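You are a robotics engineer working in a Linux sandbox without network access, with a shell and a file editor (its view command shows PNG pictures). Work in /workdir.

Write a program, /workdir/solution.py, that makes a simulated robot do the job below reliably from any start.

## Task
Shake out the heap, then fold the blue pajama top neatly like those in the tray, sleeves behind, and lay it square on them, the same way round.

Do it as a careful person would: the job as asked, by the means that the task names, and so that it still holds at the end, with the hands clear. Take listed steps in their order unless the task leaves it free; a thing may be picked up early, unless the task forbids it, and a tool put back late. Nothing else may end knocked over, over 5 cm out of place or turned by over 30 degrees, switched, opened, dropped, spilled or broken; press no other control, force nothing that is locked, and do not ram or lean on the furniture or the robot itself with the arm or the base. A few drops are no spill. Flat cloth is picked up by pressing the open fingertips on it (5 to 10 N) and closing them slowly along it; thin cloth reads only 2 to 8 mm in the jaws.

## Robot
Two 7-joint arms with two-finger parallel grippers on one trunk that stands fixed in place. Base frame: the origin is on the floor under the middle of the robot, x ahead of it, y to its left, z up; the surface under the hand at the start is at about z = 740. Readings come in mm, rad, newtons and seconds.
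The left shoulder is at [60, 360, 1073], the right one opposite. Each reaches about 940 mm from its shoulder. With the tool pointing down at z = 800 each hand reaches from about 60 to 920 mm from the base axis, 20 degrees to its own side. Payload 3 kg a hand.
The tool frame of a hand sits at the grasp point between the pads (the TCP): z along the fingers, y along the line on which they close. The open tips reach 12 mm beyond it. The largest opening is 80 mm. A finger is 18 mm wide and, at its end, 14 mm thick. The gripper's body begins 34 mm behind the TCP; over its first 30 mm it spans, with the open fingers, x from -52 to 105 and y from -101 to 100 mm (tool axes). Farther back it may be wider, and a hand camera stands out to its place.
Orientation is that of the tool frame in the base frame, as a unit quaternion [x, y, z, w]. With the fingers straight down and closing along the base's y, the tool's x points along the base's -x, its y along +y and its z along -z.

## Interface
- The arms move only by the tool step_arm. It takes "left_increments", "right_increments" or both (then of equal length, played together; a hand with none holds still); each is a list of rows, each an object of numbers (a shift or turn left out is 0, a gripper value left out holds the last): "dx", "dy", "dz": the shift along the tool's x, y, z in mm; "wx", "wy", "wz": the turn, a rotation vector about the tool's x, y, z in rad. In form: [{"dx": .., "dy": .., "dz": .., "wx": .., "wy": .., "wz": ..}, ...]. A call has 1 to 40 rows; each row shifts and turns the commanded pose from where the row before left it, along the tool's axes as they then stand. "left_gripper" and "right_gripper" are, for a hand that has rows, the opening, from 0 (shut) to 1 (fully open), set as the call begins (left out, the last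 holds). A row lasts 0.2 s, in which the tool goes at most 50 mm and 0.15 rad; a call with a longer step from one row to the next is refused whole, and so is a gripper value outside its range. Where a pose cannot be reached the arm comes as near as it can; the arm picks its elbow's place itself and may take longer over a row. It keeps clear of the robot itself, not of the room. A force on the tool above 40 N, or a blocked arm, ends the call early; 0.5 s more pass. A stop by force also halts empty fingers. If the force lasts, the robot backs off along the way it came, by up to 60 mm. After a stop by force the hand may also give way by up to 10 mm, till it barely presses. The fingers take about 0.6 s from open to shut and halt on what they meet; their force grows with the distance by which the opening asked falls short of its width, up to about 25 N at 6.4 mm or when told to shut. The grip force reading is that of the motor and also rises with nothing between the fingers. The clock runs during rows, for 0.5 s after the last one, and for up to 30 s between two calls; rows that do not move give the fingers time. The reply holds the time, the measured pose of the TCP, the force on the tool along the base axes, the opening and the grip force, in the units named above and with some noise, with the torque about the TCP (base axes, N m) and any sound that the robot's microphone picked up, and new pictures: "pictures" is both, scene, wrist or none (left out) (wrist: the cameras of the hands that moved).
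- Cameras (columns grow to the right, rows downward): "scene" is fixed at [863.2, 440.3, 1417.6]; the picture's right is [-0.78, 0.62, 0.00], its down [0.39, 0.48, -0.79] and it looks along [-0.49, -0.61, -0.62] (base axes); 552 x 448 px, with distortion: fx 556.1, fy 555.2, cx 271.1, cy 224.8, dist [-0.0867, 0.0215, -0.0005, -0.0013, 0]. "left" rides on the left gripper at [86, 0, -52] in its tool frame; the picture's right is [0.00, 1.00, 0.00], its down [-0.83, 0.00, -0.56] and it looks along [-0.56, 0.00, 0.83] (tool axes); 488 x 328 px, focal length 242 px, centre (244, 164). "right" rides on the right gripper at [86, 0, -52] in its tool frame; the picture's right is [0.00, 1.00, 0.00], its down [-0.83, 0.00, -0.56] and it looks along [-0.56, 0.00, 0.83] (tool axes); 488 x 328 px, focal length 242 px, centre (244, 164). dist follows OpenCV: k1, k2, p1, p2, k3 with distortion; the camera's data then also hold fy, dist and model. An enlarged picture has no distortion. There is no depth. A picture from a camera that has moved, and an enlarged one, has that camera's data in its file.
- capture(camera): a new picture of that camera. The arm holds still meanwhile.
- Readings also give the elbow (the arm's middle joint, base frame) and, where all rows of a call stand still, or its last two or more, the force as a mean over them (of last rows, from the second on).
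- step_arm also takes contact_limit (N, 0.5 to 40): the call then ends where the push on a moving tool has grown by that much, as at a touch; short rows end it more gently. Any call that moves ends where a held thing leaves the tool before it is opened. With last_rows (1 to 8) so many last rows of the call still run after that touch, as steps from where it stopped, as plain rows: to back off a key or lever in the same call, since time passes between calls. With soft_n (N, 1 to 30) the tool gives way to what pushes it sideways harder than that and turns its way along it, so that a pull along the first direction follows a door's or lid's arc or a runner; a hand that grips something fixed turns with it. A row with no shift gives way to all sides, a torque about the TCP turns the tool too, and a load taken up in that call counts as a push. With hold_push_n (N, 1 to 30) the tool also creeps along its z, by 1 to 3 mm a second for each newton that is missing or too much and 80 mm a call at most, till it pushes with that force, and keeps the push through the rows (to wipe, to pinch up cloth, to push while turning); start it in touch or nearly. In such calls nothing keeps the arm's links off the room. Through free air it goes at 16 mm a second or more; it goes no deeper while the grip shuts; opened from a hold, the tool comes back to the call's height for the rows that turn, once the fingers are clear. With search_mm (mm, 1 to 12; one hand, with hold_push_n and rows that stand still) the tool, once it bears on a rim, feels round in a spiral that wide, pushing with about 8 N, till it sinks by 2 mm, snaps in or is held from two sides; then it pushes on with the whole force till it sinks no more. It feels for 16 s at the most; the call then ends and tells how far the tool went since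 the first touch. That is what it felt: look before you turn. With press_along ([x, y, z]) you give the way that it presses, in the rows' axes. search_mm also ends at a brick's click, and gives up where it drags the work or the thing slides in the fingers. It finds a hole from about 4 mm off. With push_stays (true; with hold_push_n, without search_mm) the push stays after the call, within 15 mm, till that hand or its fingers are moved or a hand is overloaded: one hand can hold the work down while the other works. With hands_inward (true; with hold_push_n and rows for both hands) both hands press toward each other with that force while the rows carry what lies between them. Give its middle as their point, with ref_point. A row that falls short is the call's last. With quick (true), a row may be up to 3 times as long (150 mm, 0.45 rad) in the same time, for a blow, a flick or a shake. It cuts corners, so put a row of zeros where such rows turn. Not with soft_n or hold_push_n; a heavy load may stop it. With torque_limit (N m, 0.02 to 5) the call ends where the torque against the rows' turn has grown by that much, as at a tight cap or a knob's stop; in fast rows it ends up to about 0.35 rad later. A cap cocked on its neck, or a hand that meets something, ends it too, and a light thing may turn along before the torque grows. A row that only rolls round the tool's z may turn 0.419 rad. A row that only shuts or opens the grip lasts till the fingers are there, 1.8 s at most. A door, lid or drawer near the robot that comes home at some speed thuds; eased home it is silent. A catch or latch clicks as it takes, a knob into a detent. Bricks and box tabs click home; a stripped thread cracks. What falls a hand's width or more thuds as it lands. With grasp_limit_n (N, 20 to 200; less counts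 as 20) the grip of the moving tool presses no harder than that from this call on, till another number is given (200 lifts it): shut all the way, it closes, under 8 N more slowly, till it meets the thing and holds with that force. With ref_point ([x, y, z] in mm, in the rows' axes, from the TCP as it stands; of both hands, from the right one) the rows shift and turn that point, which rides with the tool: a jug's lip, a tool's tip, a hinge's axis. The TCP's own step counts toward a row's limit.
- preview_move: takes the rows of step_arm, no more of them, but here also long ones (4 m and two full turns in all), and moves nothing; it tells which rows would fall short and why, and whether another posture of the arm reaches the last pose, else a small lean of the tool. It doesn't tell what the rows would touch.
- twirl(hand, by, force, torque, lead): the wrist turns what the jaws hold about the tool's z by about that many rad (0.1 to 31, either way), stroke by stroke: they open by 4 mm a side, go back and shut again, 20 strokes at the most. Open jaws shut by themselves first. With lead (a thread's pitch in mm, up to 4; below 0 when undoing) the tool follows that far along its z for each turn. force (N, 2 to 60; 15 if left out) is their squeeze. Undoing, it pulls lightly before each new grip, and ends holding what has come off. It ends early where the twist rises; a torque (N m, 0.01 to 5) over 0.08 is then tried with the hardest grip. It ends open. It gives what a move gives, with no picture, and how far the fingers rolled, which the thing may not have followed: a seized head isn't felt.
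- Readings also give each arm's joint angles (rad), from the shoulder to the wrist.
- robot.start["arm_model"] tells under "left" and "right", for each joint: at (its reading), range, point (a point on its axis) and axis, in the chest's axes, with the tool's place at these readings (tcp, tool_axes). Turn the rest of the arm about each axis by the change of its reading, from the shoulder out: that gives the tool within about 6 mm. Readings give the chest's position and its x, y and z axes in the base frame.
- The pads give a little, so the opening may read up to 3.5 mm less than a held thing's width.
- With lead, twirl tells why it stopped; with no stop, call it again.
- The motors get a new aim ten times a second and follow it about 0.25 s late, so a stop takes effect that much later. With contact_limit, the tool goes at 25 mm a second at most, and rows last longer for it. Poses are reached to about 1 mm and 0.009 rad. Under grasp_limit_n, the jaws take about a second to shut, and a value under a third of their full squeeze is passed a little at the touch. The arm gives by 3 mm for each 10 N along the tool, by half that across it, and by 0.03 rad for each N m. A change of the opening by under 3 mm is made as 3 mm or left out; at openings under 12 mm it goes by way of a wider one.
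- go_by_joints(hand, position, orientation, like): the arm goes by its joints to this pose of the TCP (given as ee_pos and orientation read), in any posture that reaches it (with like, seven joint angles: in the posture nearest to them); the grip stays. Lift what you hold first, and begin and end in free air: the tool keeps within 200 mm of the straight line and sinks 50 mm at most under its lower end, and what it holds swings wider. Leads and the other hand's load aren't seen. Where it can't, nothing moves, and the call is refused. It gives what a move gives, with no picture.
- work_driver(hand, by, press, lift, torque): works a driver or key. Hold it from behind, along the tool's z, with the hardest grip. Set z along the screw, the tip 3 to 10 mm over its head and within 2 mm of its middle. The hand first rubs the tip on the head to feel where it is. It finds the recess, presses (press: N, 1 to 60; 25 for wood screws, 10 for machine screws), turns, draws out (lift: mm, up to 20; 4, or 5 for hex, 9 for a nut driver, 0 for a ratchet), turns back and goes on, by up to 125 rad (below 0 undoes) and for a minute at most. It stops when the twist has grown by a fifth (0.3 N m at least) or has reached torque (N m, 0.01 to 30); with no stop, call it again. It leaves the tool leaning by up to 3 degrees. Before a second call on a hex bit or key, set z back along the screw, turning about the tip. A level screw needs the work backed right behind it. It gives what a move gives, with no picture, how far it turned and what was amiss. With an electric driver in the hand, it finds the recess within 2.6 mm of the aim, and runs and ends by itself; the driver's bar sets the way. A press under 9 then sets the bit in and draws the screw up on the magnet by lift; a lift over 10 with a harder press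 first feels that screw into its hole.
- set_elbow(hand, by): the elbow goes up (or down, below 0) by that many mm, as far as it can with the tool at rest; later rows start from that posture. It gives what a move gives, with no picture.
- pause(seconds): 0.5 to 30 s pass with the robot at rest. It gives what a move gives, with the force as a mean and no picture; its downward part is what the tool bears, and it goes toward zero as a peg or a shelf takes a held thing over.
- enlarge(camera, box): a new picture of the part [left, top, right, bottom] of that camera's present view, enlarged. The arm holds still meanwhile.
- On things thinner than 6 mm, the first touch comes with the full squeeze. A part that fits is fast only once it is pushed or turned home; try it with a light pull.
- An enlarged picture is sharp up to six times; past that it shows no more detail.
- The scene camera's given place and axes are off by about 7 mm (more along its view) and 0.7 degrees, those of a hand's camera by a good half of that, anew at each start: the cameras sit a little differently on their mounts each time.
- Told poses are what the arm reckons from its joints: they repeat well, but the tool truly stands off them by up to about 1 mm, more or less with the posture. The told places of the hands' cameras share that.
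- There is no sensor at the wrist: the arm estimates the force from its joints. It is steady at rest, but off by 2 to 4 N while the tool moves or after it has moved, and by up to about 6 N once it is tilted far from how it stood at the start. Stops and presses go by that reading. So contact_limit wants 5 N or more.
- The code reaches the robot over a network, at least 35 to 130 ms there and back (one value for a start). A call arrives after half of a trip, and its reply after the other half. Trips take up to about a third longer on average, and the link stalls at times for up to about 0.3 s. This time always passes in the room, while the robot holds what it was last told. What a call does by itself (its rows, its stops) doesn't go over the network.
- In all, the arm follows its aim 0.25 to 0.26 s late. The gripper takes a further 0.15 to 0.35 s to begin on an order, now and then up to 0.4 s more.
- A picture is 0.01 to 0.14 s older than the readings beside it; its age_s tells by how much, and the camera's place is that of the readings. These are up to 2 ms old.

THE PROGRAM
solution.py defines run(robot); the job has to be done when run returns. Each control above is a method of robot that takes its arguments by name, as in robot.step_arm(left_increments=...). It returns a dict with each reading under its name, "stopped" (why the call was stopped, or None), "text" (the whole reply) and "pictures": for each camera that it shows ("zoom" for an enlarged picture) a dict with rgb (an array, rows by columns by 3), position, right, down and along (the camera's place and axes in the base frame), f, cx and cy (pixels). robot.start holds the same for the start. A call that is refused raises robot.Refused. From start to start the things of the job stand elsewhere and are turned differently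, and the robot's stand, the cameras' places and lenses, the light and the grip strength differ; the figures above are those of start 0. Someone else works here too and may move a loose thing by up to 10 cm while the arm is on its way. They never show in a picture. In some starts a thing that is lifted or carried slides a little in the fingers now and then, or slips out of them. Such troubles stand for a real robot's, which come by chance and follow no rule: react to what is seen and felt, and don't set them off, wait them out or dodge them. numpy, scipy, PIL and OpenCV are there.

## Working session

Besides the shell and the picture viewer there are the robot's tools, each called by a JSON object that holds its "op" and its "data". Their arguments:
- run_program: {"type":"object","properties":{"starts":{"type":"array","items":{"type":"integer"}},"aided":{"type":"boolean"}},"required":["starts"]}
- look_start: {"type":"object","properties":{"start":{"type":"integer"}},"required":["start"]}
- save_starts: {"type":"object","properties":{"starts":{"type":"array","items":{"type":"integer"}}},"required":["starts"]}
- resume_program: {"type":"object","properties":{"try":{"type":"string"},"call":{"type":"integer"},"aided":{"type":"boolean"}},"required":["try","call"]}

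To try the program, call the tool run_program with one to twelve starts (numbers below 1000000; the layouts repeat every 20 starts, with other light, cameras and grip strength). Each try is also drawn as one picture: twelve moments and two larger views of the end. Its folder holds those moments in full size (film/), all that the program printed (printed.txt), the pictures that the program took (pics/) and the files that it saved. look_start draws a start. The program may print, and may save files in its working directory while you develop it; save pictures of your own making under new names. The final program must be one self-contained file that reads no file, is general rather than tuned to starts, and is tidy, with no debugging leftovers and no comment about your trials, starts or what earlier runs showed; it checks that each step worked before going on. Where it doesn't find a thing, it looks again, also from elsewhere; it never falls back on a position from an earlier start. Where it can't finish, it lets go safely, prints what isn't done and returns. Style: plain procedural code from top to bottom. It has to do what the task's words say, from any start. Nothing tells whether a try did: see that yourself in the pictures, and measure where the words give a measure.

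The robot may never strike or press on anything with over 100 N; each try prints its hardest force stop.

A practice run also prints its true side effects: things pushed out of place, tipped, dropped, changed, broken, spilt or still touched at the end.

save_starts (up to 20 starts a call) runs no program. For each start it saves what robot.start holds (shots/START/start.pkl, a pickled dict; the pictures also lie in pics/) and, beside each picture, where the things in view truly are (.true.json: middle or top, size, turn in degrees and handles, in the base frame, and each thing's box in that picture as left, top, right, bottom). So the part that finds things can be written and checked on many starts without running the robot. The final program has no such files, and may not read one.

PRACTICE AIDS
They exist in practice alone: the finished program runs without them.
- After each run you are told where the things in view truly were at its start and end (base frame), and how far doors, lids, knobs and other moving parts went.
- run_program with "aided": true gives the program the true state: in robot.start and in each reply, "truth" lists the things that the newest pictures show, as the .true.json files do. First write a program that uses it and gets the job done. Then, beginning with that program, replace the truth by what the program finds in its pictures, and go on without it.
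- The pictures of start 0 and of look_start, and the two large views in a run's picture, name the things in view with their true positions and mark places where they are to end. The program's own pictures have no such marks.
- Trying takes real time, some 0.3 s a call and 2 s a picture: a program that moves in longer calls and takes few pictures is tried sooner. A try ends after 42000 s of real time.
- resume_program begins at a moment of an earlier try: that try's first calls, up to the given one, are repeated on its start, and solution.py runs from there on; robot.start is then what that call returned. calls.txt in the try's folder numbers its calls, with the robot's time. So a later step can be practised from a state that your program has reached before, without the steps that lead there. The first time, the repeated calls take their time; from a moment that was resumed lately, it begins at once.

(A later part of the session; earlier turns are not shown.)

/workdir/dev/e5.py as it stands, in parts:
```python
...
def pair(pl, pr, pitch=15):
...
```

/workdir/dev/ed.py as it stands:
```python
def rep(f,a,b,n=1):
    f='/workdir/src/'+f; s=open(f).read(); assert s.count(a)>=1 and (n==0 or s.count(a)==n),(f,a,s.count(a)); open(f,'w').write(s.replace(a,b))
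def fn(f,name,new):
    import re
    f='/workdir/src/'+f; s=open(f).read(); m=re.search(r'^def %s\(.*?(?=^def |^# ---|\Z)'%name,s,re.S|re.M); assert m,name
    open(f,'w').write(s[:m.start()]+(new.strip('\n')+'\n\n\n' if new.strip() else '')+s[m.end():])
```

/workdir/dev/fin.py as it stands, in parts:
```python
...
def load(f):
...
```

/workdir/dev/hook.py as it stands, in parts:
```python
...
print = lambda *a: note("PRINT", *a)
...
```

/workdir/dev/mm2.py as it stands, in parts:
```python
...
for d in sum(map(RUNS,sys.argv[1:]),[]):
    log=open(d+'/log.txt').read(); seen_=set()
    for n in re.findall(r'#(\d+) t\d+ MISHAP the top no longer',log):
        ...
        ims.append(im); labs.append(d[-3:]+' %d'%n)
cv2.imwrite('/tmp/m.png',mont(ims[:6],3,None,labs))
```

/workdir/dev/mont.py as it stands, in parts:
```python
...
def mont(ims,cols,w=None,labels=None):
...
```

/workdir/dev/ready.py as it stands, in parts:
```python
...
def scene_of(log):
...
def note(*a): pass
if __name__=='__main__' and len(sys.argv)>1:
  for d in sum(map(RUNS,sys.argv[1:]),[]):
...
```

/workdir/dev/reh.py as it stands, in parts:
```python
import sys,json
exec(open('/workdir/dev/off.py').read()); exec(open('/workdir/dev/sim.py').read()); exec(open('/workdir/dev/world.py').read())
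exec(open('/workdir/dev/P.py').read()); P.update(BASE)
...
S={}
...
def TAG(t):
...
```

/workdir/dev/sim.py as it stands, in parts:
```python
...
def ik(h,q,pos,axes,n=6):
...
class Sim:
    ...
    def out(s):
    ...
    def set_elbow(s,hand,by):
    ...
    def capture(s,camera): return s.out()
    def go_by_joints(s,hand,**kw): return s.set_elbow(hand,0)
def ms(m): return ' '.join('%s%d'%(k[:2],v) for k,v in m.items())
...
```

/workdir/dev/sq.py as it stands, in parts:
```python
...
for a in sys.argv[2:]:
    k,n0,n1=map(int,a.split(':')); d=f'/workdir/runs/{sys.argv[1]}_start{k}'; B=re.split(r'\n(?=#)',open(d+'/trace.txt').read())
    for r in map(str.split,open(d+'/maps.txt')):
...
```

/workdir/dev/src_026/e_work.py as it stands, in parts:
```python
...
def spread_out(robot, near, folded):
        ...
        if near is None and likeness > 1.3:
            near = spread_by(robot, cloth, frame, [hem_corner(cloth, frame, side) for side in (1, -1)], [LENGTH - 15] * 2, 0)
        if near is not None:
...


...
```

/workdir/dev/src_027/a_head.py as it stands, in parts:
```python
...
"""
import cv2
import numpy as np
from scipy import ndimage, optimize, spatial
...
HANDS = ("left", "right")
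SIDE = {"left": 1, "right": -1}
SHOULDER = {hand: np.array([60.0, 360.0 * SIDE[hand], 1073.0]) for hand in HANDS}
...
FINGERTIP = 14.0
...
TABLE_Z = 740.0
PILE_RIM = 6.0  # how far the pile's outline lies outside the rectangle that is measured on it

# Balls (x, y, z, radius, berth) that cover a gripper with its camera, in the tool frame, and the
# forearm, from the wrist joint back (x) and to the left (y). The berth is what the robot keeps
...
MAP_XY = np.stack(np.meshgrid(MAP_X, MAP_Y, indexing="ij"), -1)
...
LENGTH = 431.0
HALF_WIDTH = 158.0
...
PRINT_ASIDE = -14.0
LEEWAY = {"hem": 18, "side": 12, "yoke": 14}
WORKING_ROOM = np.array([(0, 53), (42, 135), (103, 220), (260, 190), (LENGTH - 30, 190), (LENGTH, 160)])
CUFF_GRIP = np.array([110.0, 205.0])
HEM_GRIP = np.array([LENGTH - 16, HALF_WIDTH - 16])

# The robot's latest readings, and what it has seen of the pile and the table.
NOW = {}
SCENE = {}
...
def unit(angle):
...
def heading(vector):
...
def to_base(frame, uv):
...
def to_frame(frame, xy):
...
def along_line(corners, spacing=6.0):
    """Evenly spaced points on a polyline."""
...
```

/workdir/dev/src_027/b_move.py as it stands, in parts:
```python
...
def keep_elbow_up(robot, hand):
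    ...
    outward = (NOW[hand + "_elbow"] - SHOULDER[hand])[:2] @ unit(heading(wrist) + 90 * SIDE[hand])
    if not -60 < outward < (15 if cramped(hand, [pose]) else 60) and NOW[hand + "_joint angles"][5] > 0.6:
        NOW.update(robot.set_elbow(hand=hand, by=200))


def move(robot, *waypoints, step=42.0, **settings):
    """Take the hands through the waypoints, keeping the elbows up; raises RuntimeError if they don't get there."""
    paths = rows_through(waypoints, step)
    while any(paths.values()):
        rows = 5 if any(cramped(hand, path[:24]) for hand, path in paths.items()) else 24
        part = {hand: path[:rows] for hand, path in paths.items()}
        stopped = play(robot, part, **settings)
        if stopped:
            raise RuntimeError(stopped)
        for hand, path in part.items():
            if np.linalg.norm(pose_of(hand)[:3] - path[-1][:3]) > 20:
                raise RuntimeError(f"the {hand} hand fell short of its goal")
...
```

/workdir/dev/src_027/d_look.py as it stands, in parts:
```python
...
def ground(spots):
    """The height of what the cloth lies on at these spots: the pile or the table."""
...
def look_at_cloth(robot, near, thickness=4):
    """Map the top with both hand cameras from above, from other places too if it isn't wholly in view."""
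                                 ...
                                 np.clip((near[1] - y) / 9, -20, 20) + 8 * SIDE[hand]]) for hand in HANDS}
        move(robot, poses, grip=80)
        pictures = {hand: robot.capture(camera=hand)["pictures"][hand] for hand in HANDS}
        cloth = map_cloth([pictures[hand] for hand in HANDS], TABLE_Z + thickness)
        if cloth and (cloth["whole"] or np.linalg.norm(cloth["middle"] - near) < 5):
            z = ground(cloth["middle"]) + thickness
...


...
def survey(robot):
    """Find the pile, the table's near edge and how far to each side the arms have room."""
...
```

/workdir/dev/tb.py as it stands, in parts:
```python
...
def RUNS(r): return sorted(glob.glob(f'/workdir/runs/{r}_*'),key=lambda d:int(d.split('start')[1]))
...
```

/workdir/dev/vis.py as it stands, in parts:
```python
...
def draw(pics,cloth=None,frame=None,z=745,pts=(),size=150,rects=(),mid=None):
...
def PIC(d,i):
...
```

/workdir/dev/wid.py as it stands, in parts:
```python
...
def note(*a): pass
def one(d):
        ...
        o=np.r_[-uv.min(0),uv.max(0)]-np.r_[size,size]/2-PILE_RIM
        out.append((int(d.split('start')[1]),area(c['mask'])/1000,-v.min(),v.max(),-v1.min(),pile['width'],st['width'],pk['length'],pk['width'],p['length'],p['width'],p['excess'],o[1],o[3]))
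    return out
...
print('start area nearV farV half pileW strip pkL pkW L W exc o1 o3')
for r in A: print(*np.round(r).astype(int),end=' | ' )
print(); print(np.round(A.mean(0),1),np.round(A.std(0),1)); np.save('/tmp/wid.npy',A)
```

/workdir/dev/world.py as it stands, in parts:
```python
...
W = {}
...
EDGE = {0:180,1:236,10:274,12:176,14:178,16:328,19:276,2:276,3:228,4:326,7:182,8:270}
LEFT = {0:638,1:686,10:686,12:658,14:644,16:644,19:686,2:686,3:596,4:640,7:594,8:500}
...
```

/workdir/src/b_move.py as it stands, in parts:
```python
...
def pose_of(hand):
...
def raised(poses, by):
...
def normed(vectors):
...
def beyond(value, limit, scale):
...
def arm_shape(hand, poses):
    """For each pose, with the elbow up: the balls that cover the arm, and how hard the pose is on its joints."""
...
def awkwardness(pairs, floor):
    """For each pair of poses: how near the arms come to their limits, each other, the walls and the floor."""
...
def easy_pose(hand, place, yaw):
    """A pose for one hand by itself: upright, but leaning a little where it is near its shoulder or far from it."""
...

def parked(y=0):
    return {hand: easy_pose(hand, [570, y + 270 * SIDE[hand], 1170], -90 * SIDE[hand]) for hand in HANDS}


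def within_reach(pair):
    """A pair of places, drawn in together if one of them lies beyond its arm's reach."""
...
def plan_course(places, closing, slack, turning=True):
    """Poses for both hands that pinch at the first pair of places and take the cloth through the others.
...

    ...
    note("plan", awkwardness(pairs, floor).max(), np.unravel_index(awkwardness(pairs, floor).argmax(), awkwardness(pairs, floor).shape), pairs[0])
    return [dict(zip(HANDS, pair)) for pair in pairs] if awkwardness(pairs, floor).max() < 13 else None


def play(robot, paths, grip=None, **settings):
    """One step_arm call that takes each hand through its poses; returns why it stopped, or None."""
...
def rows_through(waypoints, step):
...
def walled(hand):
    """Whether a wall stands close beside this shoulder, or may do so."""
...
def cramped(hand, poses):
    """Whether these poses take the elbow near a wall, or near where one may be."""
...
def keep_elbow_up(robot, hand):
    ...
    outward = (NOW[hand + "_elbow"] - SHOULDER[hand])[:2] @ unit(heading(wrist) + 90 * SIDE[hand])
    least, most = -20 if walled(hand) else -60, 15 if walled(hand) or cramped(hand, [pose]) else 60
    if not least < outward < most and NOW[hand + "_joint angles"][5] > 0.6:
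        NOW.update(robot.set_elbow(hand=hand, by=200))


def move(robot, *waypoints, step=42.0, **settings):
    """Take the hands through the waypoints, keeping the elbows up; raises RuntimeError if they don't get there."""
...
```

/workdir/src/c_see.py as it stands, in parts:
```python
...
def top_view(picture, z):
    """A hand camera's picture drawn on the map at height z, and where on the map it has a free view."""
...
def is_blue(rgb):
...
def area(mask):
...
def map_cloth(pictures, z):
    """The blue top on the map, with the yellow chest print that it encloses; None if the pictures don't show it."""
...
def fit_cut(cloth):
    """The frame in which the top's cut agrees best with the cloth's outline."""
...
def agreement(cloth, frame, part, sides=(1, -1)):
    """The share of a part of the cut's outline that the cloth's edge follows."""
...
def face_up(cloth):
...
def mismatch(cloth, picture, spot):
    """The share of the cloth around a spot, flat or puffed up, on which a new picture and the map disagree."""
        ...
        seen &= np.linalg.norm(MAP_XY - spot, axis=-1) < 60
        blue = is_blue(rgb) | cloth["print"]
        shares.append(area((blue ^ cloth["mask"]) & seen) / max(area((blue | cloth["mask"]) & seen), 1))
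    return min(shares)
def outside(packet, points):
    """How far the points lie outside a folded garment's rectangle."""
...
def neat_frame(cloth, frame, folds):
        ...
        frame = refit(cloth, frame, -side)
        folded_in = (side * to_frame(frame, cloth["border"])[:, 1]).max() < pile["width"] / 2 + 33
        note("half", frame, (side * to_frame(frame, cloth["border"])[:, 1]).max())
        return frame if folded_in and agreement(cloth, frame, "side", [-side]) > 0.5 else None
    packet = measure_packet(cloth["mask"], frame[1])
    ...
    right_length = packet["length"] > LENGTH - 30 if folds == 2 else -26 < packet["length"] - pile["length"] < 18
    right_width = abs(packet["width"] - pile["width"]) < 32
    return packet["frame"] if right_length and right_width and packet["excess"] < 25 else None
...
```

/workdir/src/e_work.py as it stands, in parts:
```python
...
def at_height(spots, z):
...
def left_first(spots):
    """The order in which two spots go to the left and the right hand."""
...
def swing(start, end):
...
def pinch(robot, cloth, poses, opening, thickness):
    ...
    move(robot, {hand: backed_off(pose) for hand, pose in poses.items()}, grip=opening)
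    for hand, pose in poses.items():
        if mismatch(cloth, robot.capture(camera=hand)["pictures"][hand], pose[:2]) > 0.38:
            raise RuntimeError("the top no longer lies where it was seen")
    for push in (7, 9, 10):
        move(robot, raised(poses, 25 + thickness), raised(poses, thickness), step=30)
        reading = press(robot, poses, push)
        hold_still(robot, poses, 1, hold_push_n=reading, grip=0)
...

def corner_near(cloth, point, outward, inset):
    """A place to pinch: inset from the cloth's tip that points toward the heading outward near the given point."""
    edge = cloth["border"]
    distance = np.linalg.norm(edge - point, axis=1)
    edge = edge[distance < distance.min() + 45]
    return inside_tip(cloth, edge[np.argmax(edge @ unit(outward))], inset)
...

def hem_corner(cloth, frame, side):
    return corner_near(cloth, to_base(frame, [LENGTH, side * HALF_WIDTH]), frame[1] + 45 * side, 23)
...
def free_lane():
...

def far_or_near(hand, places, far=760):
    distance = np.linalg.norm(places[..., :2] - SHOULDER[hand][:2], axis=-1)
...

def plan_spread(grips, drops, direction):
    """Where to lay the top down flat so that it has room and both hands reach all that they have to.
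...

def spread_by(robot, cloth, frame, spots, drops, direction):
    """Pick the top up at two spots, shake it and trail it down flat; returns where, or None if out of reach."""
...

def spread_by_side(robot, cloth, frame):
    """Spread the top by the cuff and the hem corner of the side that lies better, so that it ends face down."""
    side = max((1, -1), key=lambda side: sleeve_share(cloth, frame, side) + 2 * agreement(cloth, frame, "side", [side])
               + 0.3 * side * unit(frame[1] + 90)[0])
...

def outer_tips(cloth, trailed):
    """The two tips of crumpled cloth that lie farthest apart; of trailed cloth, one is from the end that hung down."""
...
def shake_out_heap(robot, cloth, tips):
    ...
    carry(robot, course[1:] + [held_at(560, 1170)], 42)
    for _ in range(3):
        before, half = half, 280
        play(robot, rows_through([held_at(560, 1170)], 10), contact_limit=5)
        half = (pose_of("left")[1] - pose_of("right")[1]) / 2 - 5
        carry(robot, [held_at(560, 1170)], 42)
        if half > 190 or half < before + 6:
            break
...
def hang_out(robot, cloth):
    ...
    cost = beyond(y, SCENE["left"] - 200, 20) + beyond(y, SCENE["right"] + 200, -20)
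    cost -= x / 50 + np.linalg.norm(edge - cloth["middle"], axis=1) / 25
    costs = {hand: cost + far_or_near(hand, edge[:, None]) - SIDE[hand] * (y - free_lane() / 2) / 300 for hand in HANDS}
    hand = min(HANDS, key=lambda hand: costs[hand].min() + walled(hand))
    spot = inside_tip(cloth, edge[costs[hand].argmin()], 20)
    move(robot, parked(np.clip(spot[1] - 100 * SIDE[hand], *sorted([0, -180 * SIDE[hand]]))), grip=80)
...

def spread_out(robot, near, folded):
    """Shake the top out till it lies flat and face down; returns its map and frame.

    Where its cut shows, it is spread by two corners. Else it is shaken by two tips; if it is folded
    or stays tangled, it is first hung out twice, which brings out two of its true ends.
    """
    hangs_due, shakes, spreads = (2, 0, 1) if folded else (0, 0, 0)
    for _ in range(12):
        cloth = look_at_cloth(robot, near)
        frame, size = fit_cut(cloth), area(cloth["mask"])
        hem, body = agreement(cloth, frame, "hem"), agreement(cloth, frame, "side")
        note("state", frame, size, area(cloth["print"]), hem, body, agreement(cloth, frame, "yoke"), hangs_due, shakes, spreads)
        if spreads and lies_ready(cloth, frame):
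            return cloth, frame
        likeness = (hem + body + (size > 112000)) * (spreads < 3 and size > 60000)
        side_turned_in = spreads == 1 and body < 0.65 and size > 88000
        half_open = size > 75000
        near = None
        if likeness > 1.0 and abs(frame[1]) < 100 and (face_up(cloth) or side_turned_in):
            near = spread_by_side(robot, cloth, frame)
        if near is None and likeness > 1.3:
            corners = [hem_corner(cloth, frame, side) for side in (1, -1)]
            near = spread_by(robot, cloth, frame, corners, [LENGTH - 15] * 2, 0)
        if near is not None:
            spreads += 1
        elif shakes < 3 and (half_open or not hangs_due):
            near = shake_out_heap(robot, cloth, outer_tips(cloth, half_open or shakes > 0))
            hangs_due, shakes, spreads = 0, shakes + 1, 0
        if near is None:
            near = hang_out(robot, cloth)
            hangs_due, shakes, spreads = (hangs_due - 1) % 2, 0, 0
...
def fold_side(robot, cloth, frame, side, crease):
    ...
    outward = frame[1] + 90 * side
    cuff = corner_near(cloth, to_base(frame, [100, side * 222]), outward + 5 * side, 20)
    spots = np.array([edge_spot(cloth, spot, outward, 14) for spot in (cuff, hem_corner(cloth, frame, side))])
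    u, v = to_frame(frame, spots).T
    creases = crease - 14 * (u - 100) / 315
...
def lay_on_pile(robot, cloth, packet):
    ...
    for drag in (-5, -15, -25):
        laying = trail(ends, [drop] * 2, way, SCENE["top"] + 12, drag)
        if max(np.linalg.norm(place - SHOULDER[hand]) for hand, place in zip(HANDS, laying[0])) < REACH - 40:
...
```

```bash
cd /workdir && python3 - <<'E'
s=open('dev/wid.py').read()
s=s.replace("o[1],o[3]))","o[1],o[3],np.median([-v1[abs(u1-a)<3].min() for a in range(110,400,10)]),np.median([v1[abs(u1-a)<3].max() for a in range(230,410,10)]),np.median([-v[abs(u-a)<3].min() for a in range(230,410,10)]),np.median([np.ptp(v[abs(u-a)<3]) for a in range(230,410,10)]),to_frame(p['frame'],MAP_XY[e['print']].mean(0))[1]-PRINT_ASIDE))")
s=s.replace("for r in A: print","for r in A[:0]: print")
open('dev/wid.py','w').write(s)
E
OMP_NUM_THREADS=1 python3 dev/wid.py 026 027 028 031 >/dev/null; python3 - <<'E'
import numpy as np
np.set_printoptions(suppress=True,linewidth=200,precision=2)
A=np.load('/tmp/wid.npy'); A=A[A[:,2]>178]; N='start area nearV farV half pileW strip pkL pkW L W exc o1 o3 near1 far1 near0 w0 print'.split()
C=np.corrcoef(A.T)
for i,n in enumerate(N): print('%6s %6.1f %5.1f'%(n,A[:,i].mean(),A[:,i].std()),C[i,[6,8,10,14,18]])
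E
```

```text
 start 3511.5 1417.2 [0.09 0.11 0.13 0.04 0.07]
  area  137.2   2.6 [0.56 0.4  0.08 0.29 0.38]
 nearV  198.7  10.1 [ 0.16  0.35  0.4  -0.02 -0.1 ]
  farV  201.7   6.6 [0.32 0.12 0.1  0.25 0.09]
  half   92.1   6.5 [0.65 0.62 0.14 0.75 0.12]
 pileW  174.3   1.1 [0.45 0.4  0.29 0.33 0.22]
 strip  161.9   7.7 [1.   0.78 0.17 0.83 0.25]
   pkL  213.9   6.2 [-0.07  0.03 -0.02 -0.21  0.01]
   pkW  170.9   7.5 [0.78 1.   0.49 0.57 0.3 ]
     L  232.2   7.2 [-0.13 -0.04  0.31 -0.22 -0.24]
     W  179.2   7.9 [ 0.17  0.49  1.    0.01 -0.14]
   exc    8.3   2.8 [-0.19 -0.08  0.04 -0.12  0.05]
    o1    2.7   4.7 [ 0.26  0.45  0.75  0.24 -0.06]
    o3    4.0   6.2 [-0.19  0.18  0.73 -0.36 -0.13]
 near1   83.8   5.4 [0.83 0.57 0.01 1.   0.12]
  far1  157.7   0.5 [-0.01 -0.12 -0.02  0.07 -0.04]
 near0  154.8   3.5 [0.54 0.42 0.02 0.36 0.23]
    w0  310.5   4.8 [0.6  0.34 0.06 0.46 0.21]
 print   -1.7   5.1 [ 0.25  0.3  -0.14  0.12  1.  ]
```

```bash
cd /workdir && cp -r src dev/src_031 && python3 - <<'E'
exec(open('dev/ed.py').read())
# moving
rep('b_move.py','''    least, most = -20 if walled(hand) else -60, 15 if walled(hand) or cramped(hand, [pose]) else 60
    if not least < outward < most and NOW[hand + "_joint angles"][5] > 0.6:
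        NOW.update(robot.set_elbow(hand=hand, by=200))
''','''    if not -60 < outward < (15 if cramped(hand, [pose]) else 60) and NOW[hand + "_joint angles"][5] > 0.6:
        NOW.update(robot.set_elbow(hand=hand, by=200))


def untwist(robot, hand):
    """With the hand empty and in free air, undo the twist that builds up in the upper arm and sets the elbow aside."""
    beside_wall = SIDE[hand] * (SCENE[hand] - SHOULDER[hand][1]) < 190
    if abs(NOW[hand + "_joint angles"][2]) > (0.25 if beside_wall else 0.7):
        pose = pose_of(hand)
        bearing = heading(pose[:2] - SHOULDER[hand][:2])
        like = np.radians([-SIDE[hand] * bearing, 0, 0, 115, 0, 70, SIDE[hand] * (pose[3] - bearing)])
        with suppress(robot.Refused):
            NOW.update(robot.go_by_joints(hand=hand, position=pose[:3].tolist(), like=like.tolist(),
                                          orientation=list(NOW[hand + "_orientation"])))
''')
fn('b_move.py','walled','')
rep('a_head.py','import cv2\n','from contextlib import suppress\n\nimport cv2\n')
fn('b_move.py','parked','''
def parked(y=0):
    ys = np.clip([y + 270, y - 270], SCENE.get("right", -500) + 190, SCENE.get("left", 500) - 190)
    return {hand: easy_pose(hand, [570, y, 1170], -90 * SIDE[hand]) for hand, y in zip(HANDS, ys)}
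''')
rep('d_look.py','''        move(robot, poses, grip=80)
        pictures = {hand''','''        move(robot, poses, grip=80)
        for hand in HANDS:
            untwist(robot, hand)
        pictures = {hand''')
# seeing
fn('c_see.py','sleeve_share','')
fn('c_see.py','lies_ready','''
def fold_distances(hand, origins, angle):
    """How far from its shoulder a hand has to pinch, in each of the three folds, on a top in this frame."""
    side_grip = CUFF_GRIP if SIDE[hand] * angle < 0 else HEM_GRIP
    spots = to_base((origins, angle), [side_grip, side_grip * [1, -1], [LENGTH - 15, 70 * SIDE[hand]]])
    return np.linalg.norm(spots - SHOULDER[hand][:2], axis=-1)


def lies_ready(cloth, frame):
    """Whether the top lies flat and face down, with its sleeves out, clear of the tray and within reach."""
    v = to_frame(frame, cloth["border"])[:, 1]
    flat = all(agreement(cloth, frame, part) > 0.65 for part in LEEWAY) and min(-v.min(), v.max()) > HALF_WIDTH + 17
    clear = outside(SCENE["pile"], to_base(frame, along_line([(LENGTH, -80), (LENGTH, 80)]))).min() > TRAY_BERTH
    reached = all((fold_distances(hand, *frame) < FOLD_REACH + 80).all() for hand in HANDS)
    return flat and clear and reached and not face_up(cloth) and 40 < SIDE[SCENE["tray side"]] * frame[1] < 92
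''')
rep('a_head.py','''PILE_RIM = 6.0  # how far the pile's outline lies outside the rectangle that is measured on it
''','''PILE_RIM = 6.0  # how far the pile's outline lies outside the rectangle that is measured on it
TRAY_BERTH = 72.0  # how far from that rectangle a pinch keeps clear of the tray's rim
''')
rep('a_head.py','''HEM_GRIP = np.array([LENGTH - 16, HALF_WIDTH - 16])
''','''HEM_GRIP = np.array([LENGTH - 16, HALF_WIDTH - 16])
FOLD_REACH = np.array([770, 770, 715])  # how far out a hand pinches with ease, for the two sides and the hem
''')
rep('c_see.py','''        folded_in = (side * to_frame(frame, cloth["border"])[:, 1]).max() < pile["width"] / 2 + 33
        note("half", frame, (side * to_frame(frame, cloth["border"])[:, 1]).max())
        return frame if folded_in and agreement''','''        v = side * to_frame(frame, cloth["border"])[:, 1]
        one_side_in = pile["width"] / 4 < v.max() < pile["width"] / 2 + 33
        note("half", frame, v.max())
        return frame if one_side_in and agreement''')
rep('c_see.py','''    right_width = abs(packet["width"] - pile["width"]) < 32''','''    right_width = -40 < packet["width"] - pile["width"] < 32''')
# handling
rep('e_work.py','''    for hand, pose in poses.items():
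        if mismatch(cloth, robot.capture(camera=hand)["pictures"][hand], pose[:2]) > 0.38:
            raise RuntimeError("the top no longer lies where it was seen")
    for push in (7, 9, 10):
        move(robot, raised(poses, 25 + thickness), raised(poses, thickness), step=30)
''','''    confirmed = np.linalg.norm(cloth["middle"] - SCENE.pop("doubted", 0)) < 5
    for hand, pose in poses.items():
        if mismatch(cloth, robot.capture(camera=hand)["pictures"][hand], pose[:2]) > (0.75 if confirmed else 0.38):
            SCENE["doubted"] = cloth["middle"]
            raise RuntimeError("the top no longer lies where it was seen")
    for push in (7, 9, 10):
        move(robot, *(raised(poses, thickness + height) for height in (25, 16, 10, 5, 0)), step=30)
''')
fn('e_work.py','far_or_near','''
def far_or_near(distance, far):
    return beyond(distance, far, 35) + beyond(distance, 400, -40)
''')
fn('e_work.py','plan_spread','''
def plan_spread(grips):
    """Where to lay the top down, held at these (u, v), so that it has room and both hands reach what they have to."""
    origins = MAP_XY[::6, ::6].reshape(-1, 1, 2)
    outline = along_line(np.vstack([WORKING_ROOM, WORKING_ROOM[::-1] * [1, -1]]), 20)
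    best = (np.inf, None)
    for angle in SIDE[SCENE["tray side"]] * np.arange(48, 86, 3):
        places = trail(to_base((0, angle), grips), LENGTH - 15, angle, TABLE_Z, 50)
        cost = (np.maximum(25 - room_left(origins + to_base((0, angle), outline)), 0) / 10) ** 3
        cost += beyond(abs(angle), 51, 22) + beyond(np.abs(origins[:, 0, 1]), 220, 120)
        for i, hand in enumerate(HANDS):
            folding = fold_distances(hand, origins, angle)
            laying = np.linalg.norm(origins + [places[0][i, :2], places[-1][i, :2]] - SHOULDER[hand][:2], axis=-1)
            cost += np.sum(far_or_near(folding, FOLD_REACH) + beyond(folding, FOLD_REACH + 55, 8), 1)
            cost += np.sum(far_or_near(laying, 770), 1)
        if cost.min() < best[0]:
            best = (cost.min(), (origins[cost.argmin(), 0], angle))
    return best[1]
''')
fn('e_work.py','trail','''
def trail(ends, drop, direction, surface, drag):
    """Five pairs of places that trail hanging cloth down onto a surface, in a direction.

    The hands stop over ends; drop tells how far the cloth hangs below them, and drag how far it slides.
    """
    return [at_height(ends - (drop * to_go + min(drag * to_drag, drag * to_go)) * unit(direction),
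                      surface + 25 + (drop - 20) * to_go)
            for to_go, to_drag in ((1, 1), (0.85, 0.5), (0.5, 0.25), (0.25, 0.25), (0, 0))]
''')
rep('e_work.py','trail(ends, [drop] * 2, way','trail(ends, drop, way')
fn('e_work.py','spread_by_side','')
fn('e_work.py','spread_by','''
def spread_by_hem(robot, cloth, frame):
    """Pick the top up by its hem's corners, shake it and trail it down flat; returns where, or None if out of reach."""
    spots = np.array([hem_corner(cloth, frame, side) for side in (1, -1)])
    spots = spots[left_first(spots)]
    grips = to_frame(frame, spots)
    grips[:, 1] *= np.sign(grips[0, 1] - grips[1, 1])
    goal = plan_spread(grips)
    laying = trail(to_base(goal, grips), LENGTH - 15, goal[1], TABLE_Z, 50)
    lifting = [at_height(spots, ground(spots) + FINGERTIP), at_height(spots, ground(spots) + 60)]
    lifting += swing(lifting[-1] + [0, 0, 150], at_height(laying[2][:, :2], laying[0][:, 2] + 20))
    course = plan_course(lifting + laying + leave(laying[-1], goal[1], 24), frame[1] + 90, 25)
    note("spread", goal, grips)
    if course is None:
        return None
    pinch(robot, cloth, course[0], 32, 10)
    carry(robot, course[1:-7], 42)
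    shake(robot, HANDS)
    carry(robot, course[-7:-6], 42)
    carry(robot, course[-6:-2], 40)
    let_go(robot, course[-2:], 20)
    return to_base(goal, [LENGTH / 2, 0])
''')
fn('e_work.py','corner_near','''
def tip_near(cloth, frame, uv, outward):
    """The cloth's tip near this (u, v) that points toward the heading outward, from the u axis."""
    edge = cloth["border"]
    distance = np.linalg.norm(edge - to_base(frame, uv), axis=1)
    edge = edge[distance < distance.min() + 45]
    return edge[np.argmax(edge @ unit(frame[1] + outward))]


def cuff_tip(cloth, frame, side):
    return tip_near(cloth, frame, [100, side * 222], 95 * side)


def hem_tip(cloth, frame, side):
    return tip_near(cloth, frame, [LENGTH, side * HALF_WIDTH], 45 * side)
''')
fn('e_work.py','hem_corner','')
rep('e_work.py','np.array([hem_corner(cloth, frame, side) for side in (1, -1)])','np.array([inside_tip(cloth, hem_tip(cloth, frame, side), 23) for side in (1, -1)])')
rep('e_work.py','''    cuff = corner_near(cloth, to_base(frame, [100, side * 222]), outward + 5 * side, 20)
    spots = np.array([edge_spot(cloth, spot, outward, 14) for spot in (cuff, hem_corner(cloth, frame, side))])
''','''    corners = inside_tip(cloth, cuff_tip(cloth, frame, side), 20), inside_tip(cloth, hem_tip(cloth, frame, side), 23)
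    spots = np.array([edge_spot(cloth, corner, outward, 14) for corner in corners])
''')
fn('e_work.py','outer_tips','''
def free_edge(cloth):
    """The part of the cloth's outline that lies neither over the table's edge nor on the tray's rim, if there is any."""
    edge = cloth["border"]
    off_pile = outside(SCENE["pile"], edge)
    free = (edge[:, 0] > SCENE["edge"]) & ((off_pile < 20) | (off_pile > TRAY_BERTH))
    return edge[free] if free.any() else edge


def outer_tips(cloth, trailed):
    """The two tips of crumpled cloth that lie farthest apart; of trailed cloth, one is from the end that hung down."""
    edge = free_edge(cloth)
    far = edge[edge[:, 0] >= edge[:, 0].min() + 0.9 * trailed * np.ptp(edge[:, 0])]
    apart = spatial.distance.cdist(edge, far) + 2 * trailed * far[:, 0]
    i, j = np.unravel_index(apart.argmax(), apart.shape)
    return np.array(sorted([edge[i], far[j]], key=lambda tip: -tip[1]))


def facing_tips(cloth, frame):
    """Pairs of an open top's tips, for the left and the right hand, by which it comes to lie face down."""
    side = -1 if face_up(cloth) else 1
    pairs = [np.array([left(cloth, frame, side), right(cloth, frame, -side)])
             for left, right in ((cuff_tip, cuff_tip), (cuff_tip, hem_tip), (hem_tip, cuff_tip))]
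    return [pair for pair in pairs if normed(pair[0] - pair[1])[1] > 0.3]
''')
rep('e_work.py','''    for _ in range(3):
        before, half = half, 280
        play(robot, rows_through([held_at(560, 1170)], 10), contact_limit=5)
''','''    for pull in (5, 6, 7):
        before, half = half, 280
        play(robot, rows_through([held_at(560, 1170)], 10), contact_limit=pull)
''')
rep('e_work.py','if half > 190 or half < before + 6:','if half > 190 or 150 < half < before + 6:')
rep('e_work.py','''    edge = cloth["border"]
    x, y = edge.T
''','''    edge = free_edge(cloth)
    x, y = edge.T
''')
rep('e_work.py','''    cost -= x / 50 + np.linalg.norm(edge - cloth["middle"], axis=1) / 25
    costs = {hand: cost + far_or_near(hand, edge[:, None]) - SIDE[hand] * (y - free_lane() / 2) / 300 for hand in HANDS}
    hand = min(HANDS, key=lambda hand: costs[hand].min() + walled(hand))
''','''    cost -= x / 10 + np.linalg.norm(edge - cloth["middle"], axis=1) / 25
    costs = {hand: cost + far_or_near(np.linalg.norm(edge - SHOULDER[hand][:2], axis=1), 760)
             - SIDE[hand] * (y - free_lane() / 2) / 300 for hand in HANDS}
    hand = min(HANDS, key=lambda hand: costs[hand].min())
''')
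fn('e_work.py','spread_out','''
def spread_out(robot, near, folded):
    """Shake the top out till it lies flat and face down; returns its map and frame.

    It is shaken by two tips till its hem shows, and then spread by the hem. If it is folded or stays
    tangled, it is hung out from one hand in between, which brings out its true ends.
    """
    hangs_due, shakes = 2 * folded, 0
    for _ in range(20):
        cloth = look_at_cloth(robot, near)
        frame, size = fit_cut(cloth), area(cloth["mask"])
        hem, body, yoke = (agreement(cloth, frame, part) for part in LEEWAY)
        note("state", frame, size, area(cloth["print"]), hem, body, yoke, max(hangs_due, 0), shakes, 0)
        if lies_ready(cloth, frame):
            return cloth, frame
        if shakes and size > 65000 and hem + body > 1.3 and (near := spread_by_hem(robot, cloth, frame)) is not None:
            shakes = 0
            continue
        near = None
        choices = facing_tips(cloth, frame) if size > 110000 and yoke > 0.6 else []
        if shakes < 4 and (size > 75000 or (shakes == 0 and hangs_due <= 0)):
            choices.append(outer_tips(cloth, shakes > 0))
        while choices and near is None:
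            near = shake_out_heap(robot, cloth, choices.pop(0))
        if near is None:
            near, hangs_due, shakes = hang_out(robot, cloth), hangs_due - 1, 0
        else:
            hangs_due, shakes = 0, shakes + 1
    raise RuntimeError("the top would not lie flat")
''')
s=open('dev/world.py').read()
s=s.replace("spread_by(robot, cloth, frame, [hem_corner(cloth, frame, side) for side in (1, -1)], [LENGTH - 15] * 2, 0)","spread_by_hem(robot, cloth, frame)")
s+='''
def rehearse3(robot, k, m, h, heap, ang):
    m = np.array(m); W.update(pile=dict(frame=(m + 108 * unit(h), h + 181), length=216, width=174, z=777, middle=m, fill=.95), edge=EDGE.get(k, 50 * round((m[0] - 235) / 50) + 28), left=LEFT.get(k, 620))
    TAG("survey"); survey(robot); SCENE["top"] = 784; f = W["laid"] = plan_spread(np.array([[412, 140.], [412, -140]]))
    for up in (0, 1):
        cloth = dict(W["c"], print=W["c"]["mask"] & bool(up)); T_ = facing_tips(cloth, f); S["o"] += " up%d:%d" % (up, len(T_))
        for i, t in enumerate(T_):
            look_at_cloth(robot, cloth["middle"]); TAG("u%d-%d" % (up, i))
            if shake_out_heap(robot, cloth, t) is not None: S["o"] += "=%s" % np.round(to_frame(f, t)[:, 0], -2).astype(int).tolist(); break
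    look_at_cloth(robot, cloth["middle"]); TAG("")
if os.environ.get("R3"): rehearse = rehearse3
'''
open('dev/world.py','w').write(s)
s=open('dev/sim.py').read()
s=s.replace("def go_by_joints(s,hand,**kw): return s.set_elbow(hand,0)","def go_by_joints(s,hand,position,orientation,like):\n        s.Q[hand]=ik(hand,np.array(like),np.array(position),Rotation.from_quat(orientation).as_matrix(),40)[0]; return s.out()")
open('dev/sim.py','w').write(s)
E
R3=1 bash dev/reh.sh 2>&1 | cut -c1-230; echo; bash dev/reh.sh | cut -c1-200
```

```text
0 [360. 256.] -48  up0:2=[100, 100] up1:0
1 [492. 400.] -72  up0:2=[100, 100] up1:1=[100, 400]
2 [420. 280.] -57  up0:2=[100, 100] up1:0
3 [372. 244.] -54  up0:2 |survey wall-13=[100, 100] up1:0
4 [528. 340.] -75  up0:1=[100, 400] up1:1=[100, 400]
5 [432. 280.] -60  up0:2=[100, 100] up1:0
6 [432. 280.] -60  up0:2=[100, 100] up1:0
7 [372. 244.] -54  up0:2=[100, 100] up1:0
8 [420. 268.] -57  up0:2 |survey wall-53=[100, 100] up1:0
9 [372. 256.] -54  up0:2=[100, 100] up1:0
10 [420. 280.] -57  up0:2=[100, 100] up1:0
11 [372. 292.] -51  up0:2=[100, 100] up1:0
12 [360. 244.] -54  up0:2=[100, 100] up1:0
13 [372. 244.] -54  up0:2=[100, 100] up1:0
14 [360. 232.] -57  up0:2 |survey wall0=[100, 100] up1:0
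15 [528. 340.] -75  up0:1=[100, 400] up1:1=[100, 400]
16 [540. 328.] -78  up0:1 |survey wall-2=[100, 400] up1:1=[100, 400]
17 [480. 364.] -69  up0:2=[100, 100] up1:1=[100, 400]
18 [384. 292.] -54  up0:2=[100, 100] up1:0
19 [468. 424.] -69  up0:2 |survey elb114=[100, 100] up1:1=[100, 400]

0 [360. 256.] -48  
1 [492. 400.] -72  |f1 4.2@0,3  |f-2 3.2@6,24  |stack 3.3@0,24  wall2 elb112
2 [420. 280.] -57  |f-2 3.1@0,10  sw-38 
3 [372. 244.] -54  |heap clear3 |f-2 3.0@0,11  
4 [528. 340.] -75  |f2 2.9@0,28 clear-6 q482 |stack 3.2@0,24 clear3
5 [432. 280.] -60  |spread tray10 |f-2 3.1@0,10  
6 [432. 280.] -60  |f-2 3.1@0,10  
7 [360. 244.] -54  |heap clear3 |stack 3.5@13,5  joint7
8 [408. 256.] -54  |f-2 3.1@0,10  
9 [360. 244.] -51   
10 [408. 268.] -54  |heap clear3 |f-2 3.1@0,10  |stack clear3
11 [372. 292.] -51  |heap clear3 
12 [360. 244.] -54  |stack 2.4@0,7 clear2 
13 [372. 244.] -54  |spread clear3 |f-2 3.0@0,11  
14 [360. 232.] -54  |heap clear3 |f-2 3.1@0,11   
15 [528. 352.] -75  |f2 2.9@0,28 clear-6 |stack 3.2@0,24  
16 [528. 340.] -75  |f2 2.9@0,28 clear-10 q482 |stack 3.3@0,24 
17 [480. 364.] -69  |f-2 3.1@6,28  wall5
18 [384. 292.] -54  
19 [468. 424.] -69  elb113 |f-2 4.3@0,28  |stack 3.2@0,24  elb113 |end wall4 elb109
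```

```bash
cd /workdir && python3 - <<'E'
exec(open('dev/ed.py').read())
rep('e_work.py','normed(pair[0] - pair[1])[1] > 0.3]','normed(pair[0] - pair[1])[1] > -0.2]')
E
R3=1 bash dev/reh.sh 2>&1 | cut -c1-230; echo; R2=1 bash dev/reh.sh | cut -c1-200 | grep '|'
cat > dev/mm3.py <<'E'
exec(open('/workdir/dev/tb.py').read())
from multiprocessing import Pool
def one(d):
    B=re.split(r'\n(?=#)',open(d+'/trace.txt').read()); M=[r for r in map(str.split,open(d+'/maps.txt'))]; out=[]; last=None
    for i,b in enumerate(B):
        if ' capture ' not in b.split('\n')[0]: continue
        h=re.search(r'camera:(\w)',b)[1]
        j=max(j for j in range(max(0,i-8),i) if re.search(r'^\s+l \[',B[j],re.M))
        pos=np.array(eval(re.search(r'^\s+%s (\[.*?\]) F'%h,B[j],re.M)[1]))
        if pos[2]>930: continue
        r=[r for r in M if int(r[-1][:-1])<=i]
        if not r or (i>200 and not(d[-3:] in('304','316') and 560<i<850)): continue
        r=r[-1]
        if r!=last: c=map_cloth([PIC(d,x) for x in r[1:]],float(r[0])); last=r
        q=PIC(d,'%03d%s'%(i+1,h)); zt=np.array(q['along'])*0.83-0.56*np.array(q['down']); spot=(pos+70*zt)[:2]
        rgb,seen=top_view(q,c['z']+4); seen&=np.linalg.norm(MAP_XY-spot,axis=-1)<60
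        br=(rgb[...,2]+1)/(rgb[...,0]+1); a=br[seen&(c['depth']>14)&~ndimage.binary_dilation(c['print'],iterations=5)]; t=br[seen&(c['depth']<-18)]
        im=q['rgb'][:220].astype(float); ref=np.median(((im[...,2]+1)/(im[...,0]+1))[~is_blue(im)])
        if len(a)>20 and len(t)>20: out.append((int(d.split('start')[1]),i+1,*np.percentile(a,[10,50]),*np.percentile(t,[50,90]),ref))
    return out
A=np.array(sum(Pool(2).map(one,RUNS('031')+RUNS('025')+RUNS('023')),[])); np.save('/tmp/br.npy',A)
np.set_printoptions(suppress=True,precision=2); print(len(A)); print(np.percentile(A[:,2:],[0,1,5,50,95,99,100],axis=0)); print(np.percentile(A[:,2:6]/A[:,6:],[0,1,5,50,95,99,100],axis=0))
E
OMP_NUM_THREADS=1 python3 dev/mm3.py
```

```text
0 [360. 256.] -48  up0:3=[100, 100] up1:1=[100, 400]
1 [492. 400.] -72  up0:2=[100, 100] up1:1=[100, 400]
2 [420. 280.] -57  up0:3=[100, 100] up1:1=[100, 400]
3 [372. 244.] -54  up0:3 |survey wall-13=[100, 100] up1:1=[100, 400]
4 [528. 340.] -75  up0:2=[100, 100] up1:1=[100, 400]
5 [432. 280.] -60  up0:2=[100, 100] up1:1=[100, 400]
6 [432. 280.] -60  up0:2=[100, 100] up1:1=[100, 400]
7 [372. 244.] -54  up0:3=[100, 100] up1:1=[100, 400]
8 [420. 268.] -57  up0:3 |survey wall-53=[100, 100] up1:1=[100, 400]
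9 [372. 256.] -54  up0:3=[100, 100] up1:1=[100, 400]
10 [420. 280.] -57  up0:3=[100, 100] up1:1=[100, 400]
11 [372. 292.] -51  up0:3=[100, 100] up1:1=[100, 400]
12 [360. 244.] -54  up0:3=[100, 100] up1:1=[100, 400]
13 [372. 244.] -54  up0:3=[100, 100] up1:1=[100, 400]
14 [360. 232.] -57  up0:3 |survey wall0=[100, 100] up1:1=[100, 400]
15 [528. 340.] -75  up0:2=[100, 100] up1:1=[100, 400]
16 [540. 328.] -78  up0:2 |survey wall-2=[100, 100] up1:1=[100, 400]
17 [480. 364.] -69  up0:2=[100, 100] up1:1=[100, 400]
18 [384. 292.] -54  up0:3=[100, 100] up1:1=[100, 400]
19 [468. 424.] -69  up0:2 |survey elb114=[100, 100] up1:1=[100, 400]

3 0 0  |survey wall-13
8 0 0  |survey wall-53
14 0 0  |survey wall0
16 0 0  |survey wall-2
19 190 0  elb99 |pile0 wall0 elb99 |pile1 wall0 elb101 |l1 wall2 elb107 |l2 wall2 elb107
515
[[1.07 1.16 0.52 0.6  0.61]
 [1.11 1.19 0.57 0.62 0.64]
 [1.22 1.37 0.6  0.67 0.68]
 [1.47 1.6  0.71 0.78 0.76]
 [1.73 1.86 0.84 0.89 0.87]
 [1.87 1.94 0.89 0.94 0.9 ]
 [2.05 2.09 0.93 0.97 0.92]]
[[1.4  1.55 0.72 0.81]
 [1.49 1.59 0.76 0.85]
 [1.6  1.8  0.81 0.89]
 [1.94 2.13 0.94 1.03]
 [2.2  2.36 1.03 1.11]
 [2.29 2.46 1.09 1.17]
 [2.54 2.76 1.19 1.32]]
```

```bash
cd /workdir && python3 - <<'E'
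exec(open('dev/ed.py').read())
rep('c_see.py','''        blue = is_blue(rgb) | cloth["print"]
''','''        shaded = cloth["mask"] & (rgb[..., 2] > rgb[..., 0])
        blue = is_blue(rgb) | shaded | cloth["print"]
''')
E
python3 dev/mm2.py 025 031 | awk '{print $1,$2,$NF}' | tr '\n' ';'; cat > dev/pol.py <<'E'
# what the present policy would pinch in recorded states
exec(open('/workdir/dev/ready.py').read().split("if __name__")[0]); ims=[];labs=[]
for a in sys.argv[2:]:
    k,*ns=a.split(':'); d=f'/workdir/runs/{sys.argv[1]}_start{k}'; log=open(d+'/log.txt').read(); SCENE.update(scene_of(log))
    for n in ns:
        shakes=int(n[-1]=='s'); n=int(n.rstrip('s'))
        r=[r for r in map(str.split,open(d+'/maps.txt')) if int(r[-1][:-1])<=n][-1]
        p=[PIC(d,j) for j in r[1:]]; c=map_cloth(p,float(r[0]))
        class Got(Exception): pass
        def look_at_cloth(*a): return c
        def move(*a,**k): pass
        def pinch(robot,cloth,poses,*a): raise Got([q[:2] for q in poses.values()])
        src=open('/workdir/src/e_work.py').read(); exec(re.search(r'^def spread_out.*?(?=^# ---)',src,re.S|re.M)[0].replace('2 * folded, 0','0, %d'%shakes))
        try: spread_out(None,None,False); S=[]
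        except Got as g: S=g.args[0]
        mid=(c['border'].min(0)+c['border'].max(0))/2; im=draw(p,c,None,size=160).copy()
        for q,col in zip(S,[(255,255,255),(0,0,255)]): cv2.circle(im,tuple(map(int,px(q)-px(mid)+160)),10,col,3)
        ims.append(im); labs.append('%s #%d'%(k,n))
cv2.imwrite('/tmp/m.png',mont(ims,8,170,labs))
E
python3 dev/pol.py 031 304:203s:250s:315s:362s:479s 317:697s:748s:255s:297:335:356s 301:56s:79s:213:231:401:426s:475:499:522:608s 308:406 312:237 319:375
```

```text
025_start204 123 0.05;031_start304 605 0.21;031_start304 643 0.11;031_start304 662 0.1;031_start304 681 0.1;031_start316 799 0.15;031_start316 818 0.13;031_start316 838 0.15;
```

View /tmp/m.png

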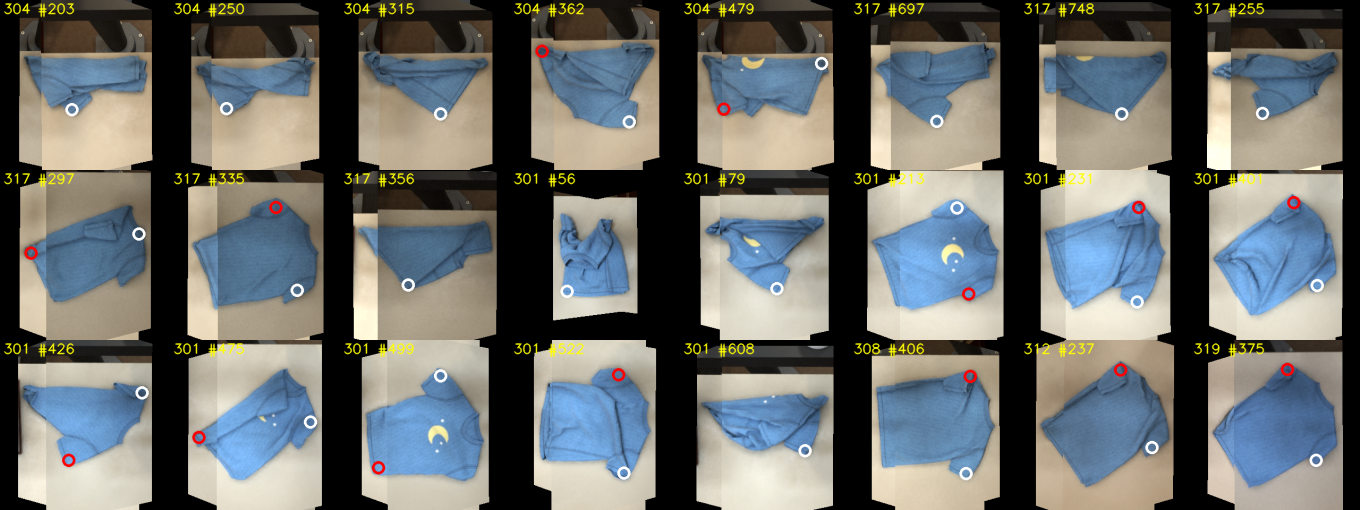

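```bash
cd /workdir && grep -H ' plan ' runs/0{21,22,23,24,25,31}_*/log.txt 2>/dev/null | awk '$4>=5{print substr($1,6,3) substr($1,15), $4,$5,$6}' | sed 's#/log.txt##' | tr '\n' ';'; python3 - <<'E'
exec(open('dev/ed.py').read())
rep('e_work.py','''def cuff_tip(cloth, frame, side):
    return tip_near(cloth, frame, [100, side * 222], 95 * side)''','''def cuff_tip(cloth, frame, side, outward=120):
    return tip_near(cloth, frame, [100, side * 222], outward * side)''')
rep('e_work.py','''    corners = inside_tip(cloth, cuff_tip(cloth, frame, side), 20), inside_tip(cloth, hem_tip(cloth, frame, side), 23)
    spots = np.array([edge_spot(cloth, corner, outward, 14) for corner in corners])
''','''    cuff, hem = inside_tip(cloth, cuff_tip(cloth, frame, side, 95), 20), inside_tip(cloth, hem_tip(cloth, frame, side), 23)
    spots = np.array([edge_spot(cloth, corner, outward, 14) for corner in (cuff, hem)])
''')
rep('b_move.py','''    return [dict(zip(HANDS, pair)) for pair in pairs] if awkwardness(pairs, floor).max() < 13 else None
''','''    stretch = max(arm_shape(hand, pairs[:1, i])[1][0, 0] for i, hand in enumerate(HANDS))
    return [dict(zip(HANDS, pair)) for pair in pairs] if stretch < 6 and awkwardness(pairs, floor).max() < 13 else None
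''')
E
awk 'length>121{print FILENAME": "FNR": "length}' src/*.py
```

```text
023101:#133 5 [0 24];023107:#125 6 [13 5];023107:#446 6 [0 7];023107:#471 5 [0 24];023119:#143 6 [0 28];025207:#185 44 [9 28];025207:#278 5 [12 5];031301:#934 7 [6 28];031301:#949 7 [0 7];031301:#966 7 [0 7];031301:#985 7 [0 7];031303:#244 5 [0 7];031304:#603 7 [0 7];031304:#614 6 [0 7];031307:#473 7 [0 7];031307:#501 5 [0 7];031308:#439 7 [0 7];031308:#480 6 [0 7];031308:#1125 59 [11 2];031310:#451 35 [4 7];031316:#96 5 [0 0];031316:#371 5 [0 0];031316:#456 9 [0 0];031316:#469 7 [0 0];031316:#770 6 [0 0];031316:#796 5 [0 24];031316:#816 5 [0 24];031316:#836 5 [0 24];031316:#991 12 [0 0];031316:#1004 12 [0 0];031316:#1017 12 [0 0];031316:#1030 12 [0 0];031317:#132 5 [0 24];031319:#158 5 [0 24];031319:#392 7 [0 4];031319:#409 7 [0 4];031319:#424 7 [0 4];031319:#439 7 [0 4];031319:#454 7 [0 4];031319:#495 5 [0 4];031319:#552 6 [6 28];031319:#565 6 [6 28];031319:#578 6 [6 28];031319:#593 6 [6 28];031319:#839 5 [0 24];src/b_move.py: 145: 146
src/e_work.py: 324: 123
```

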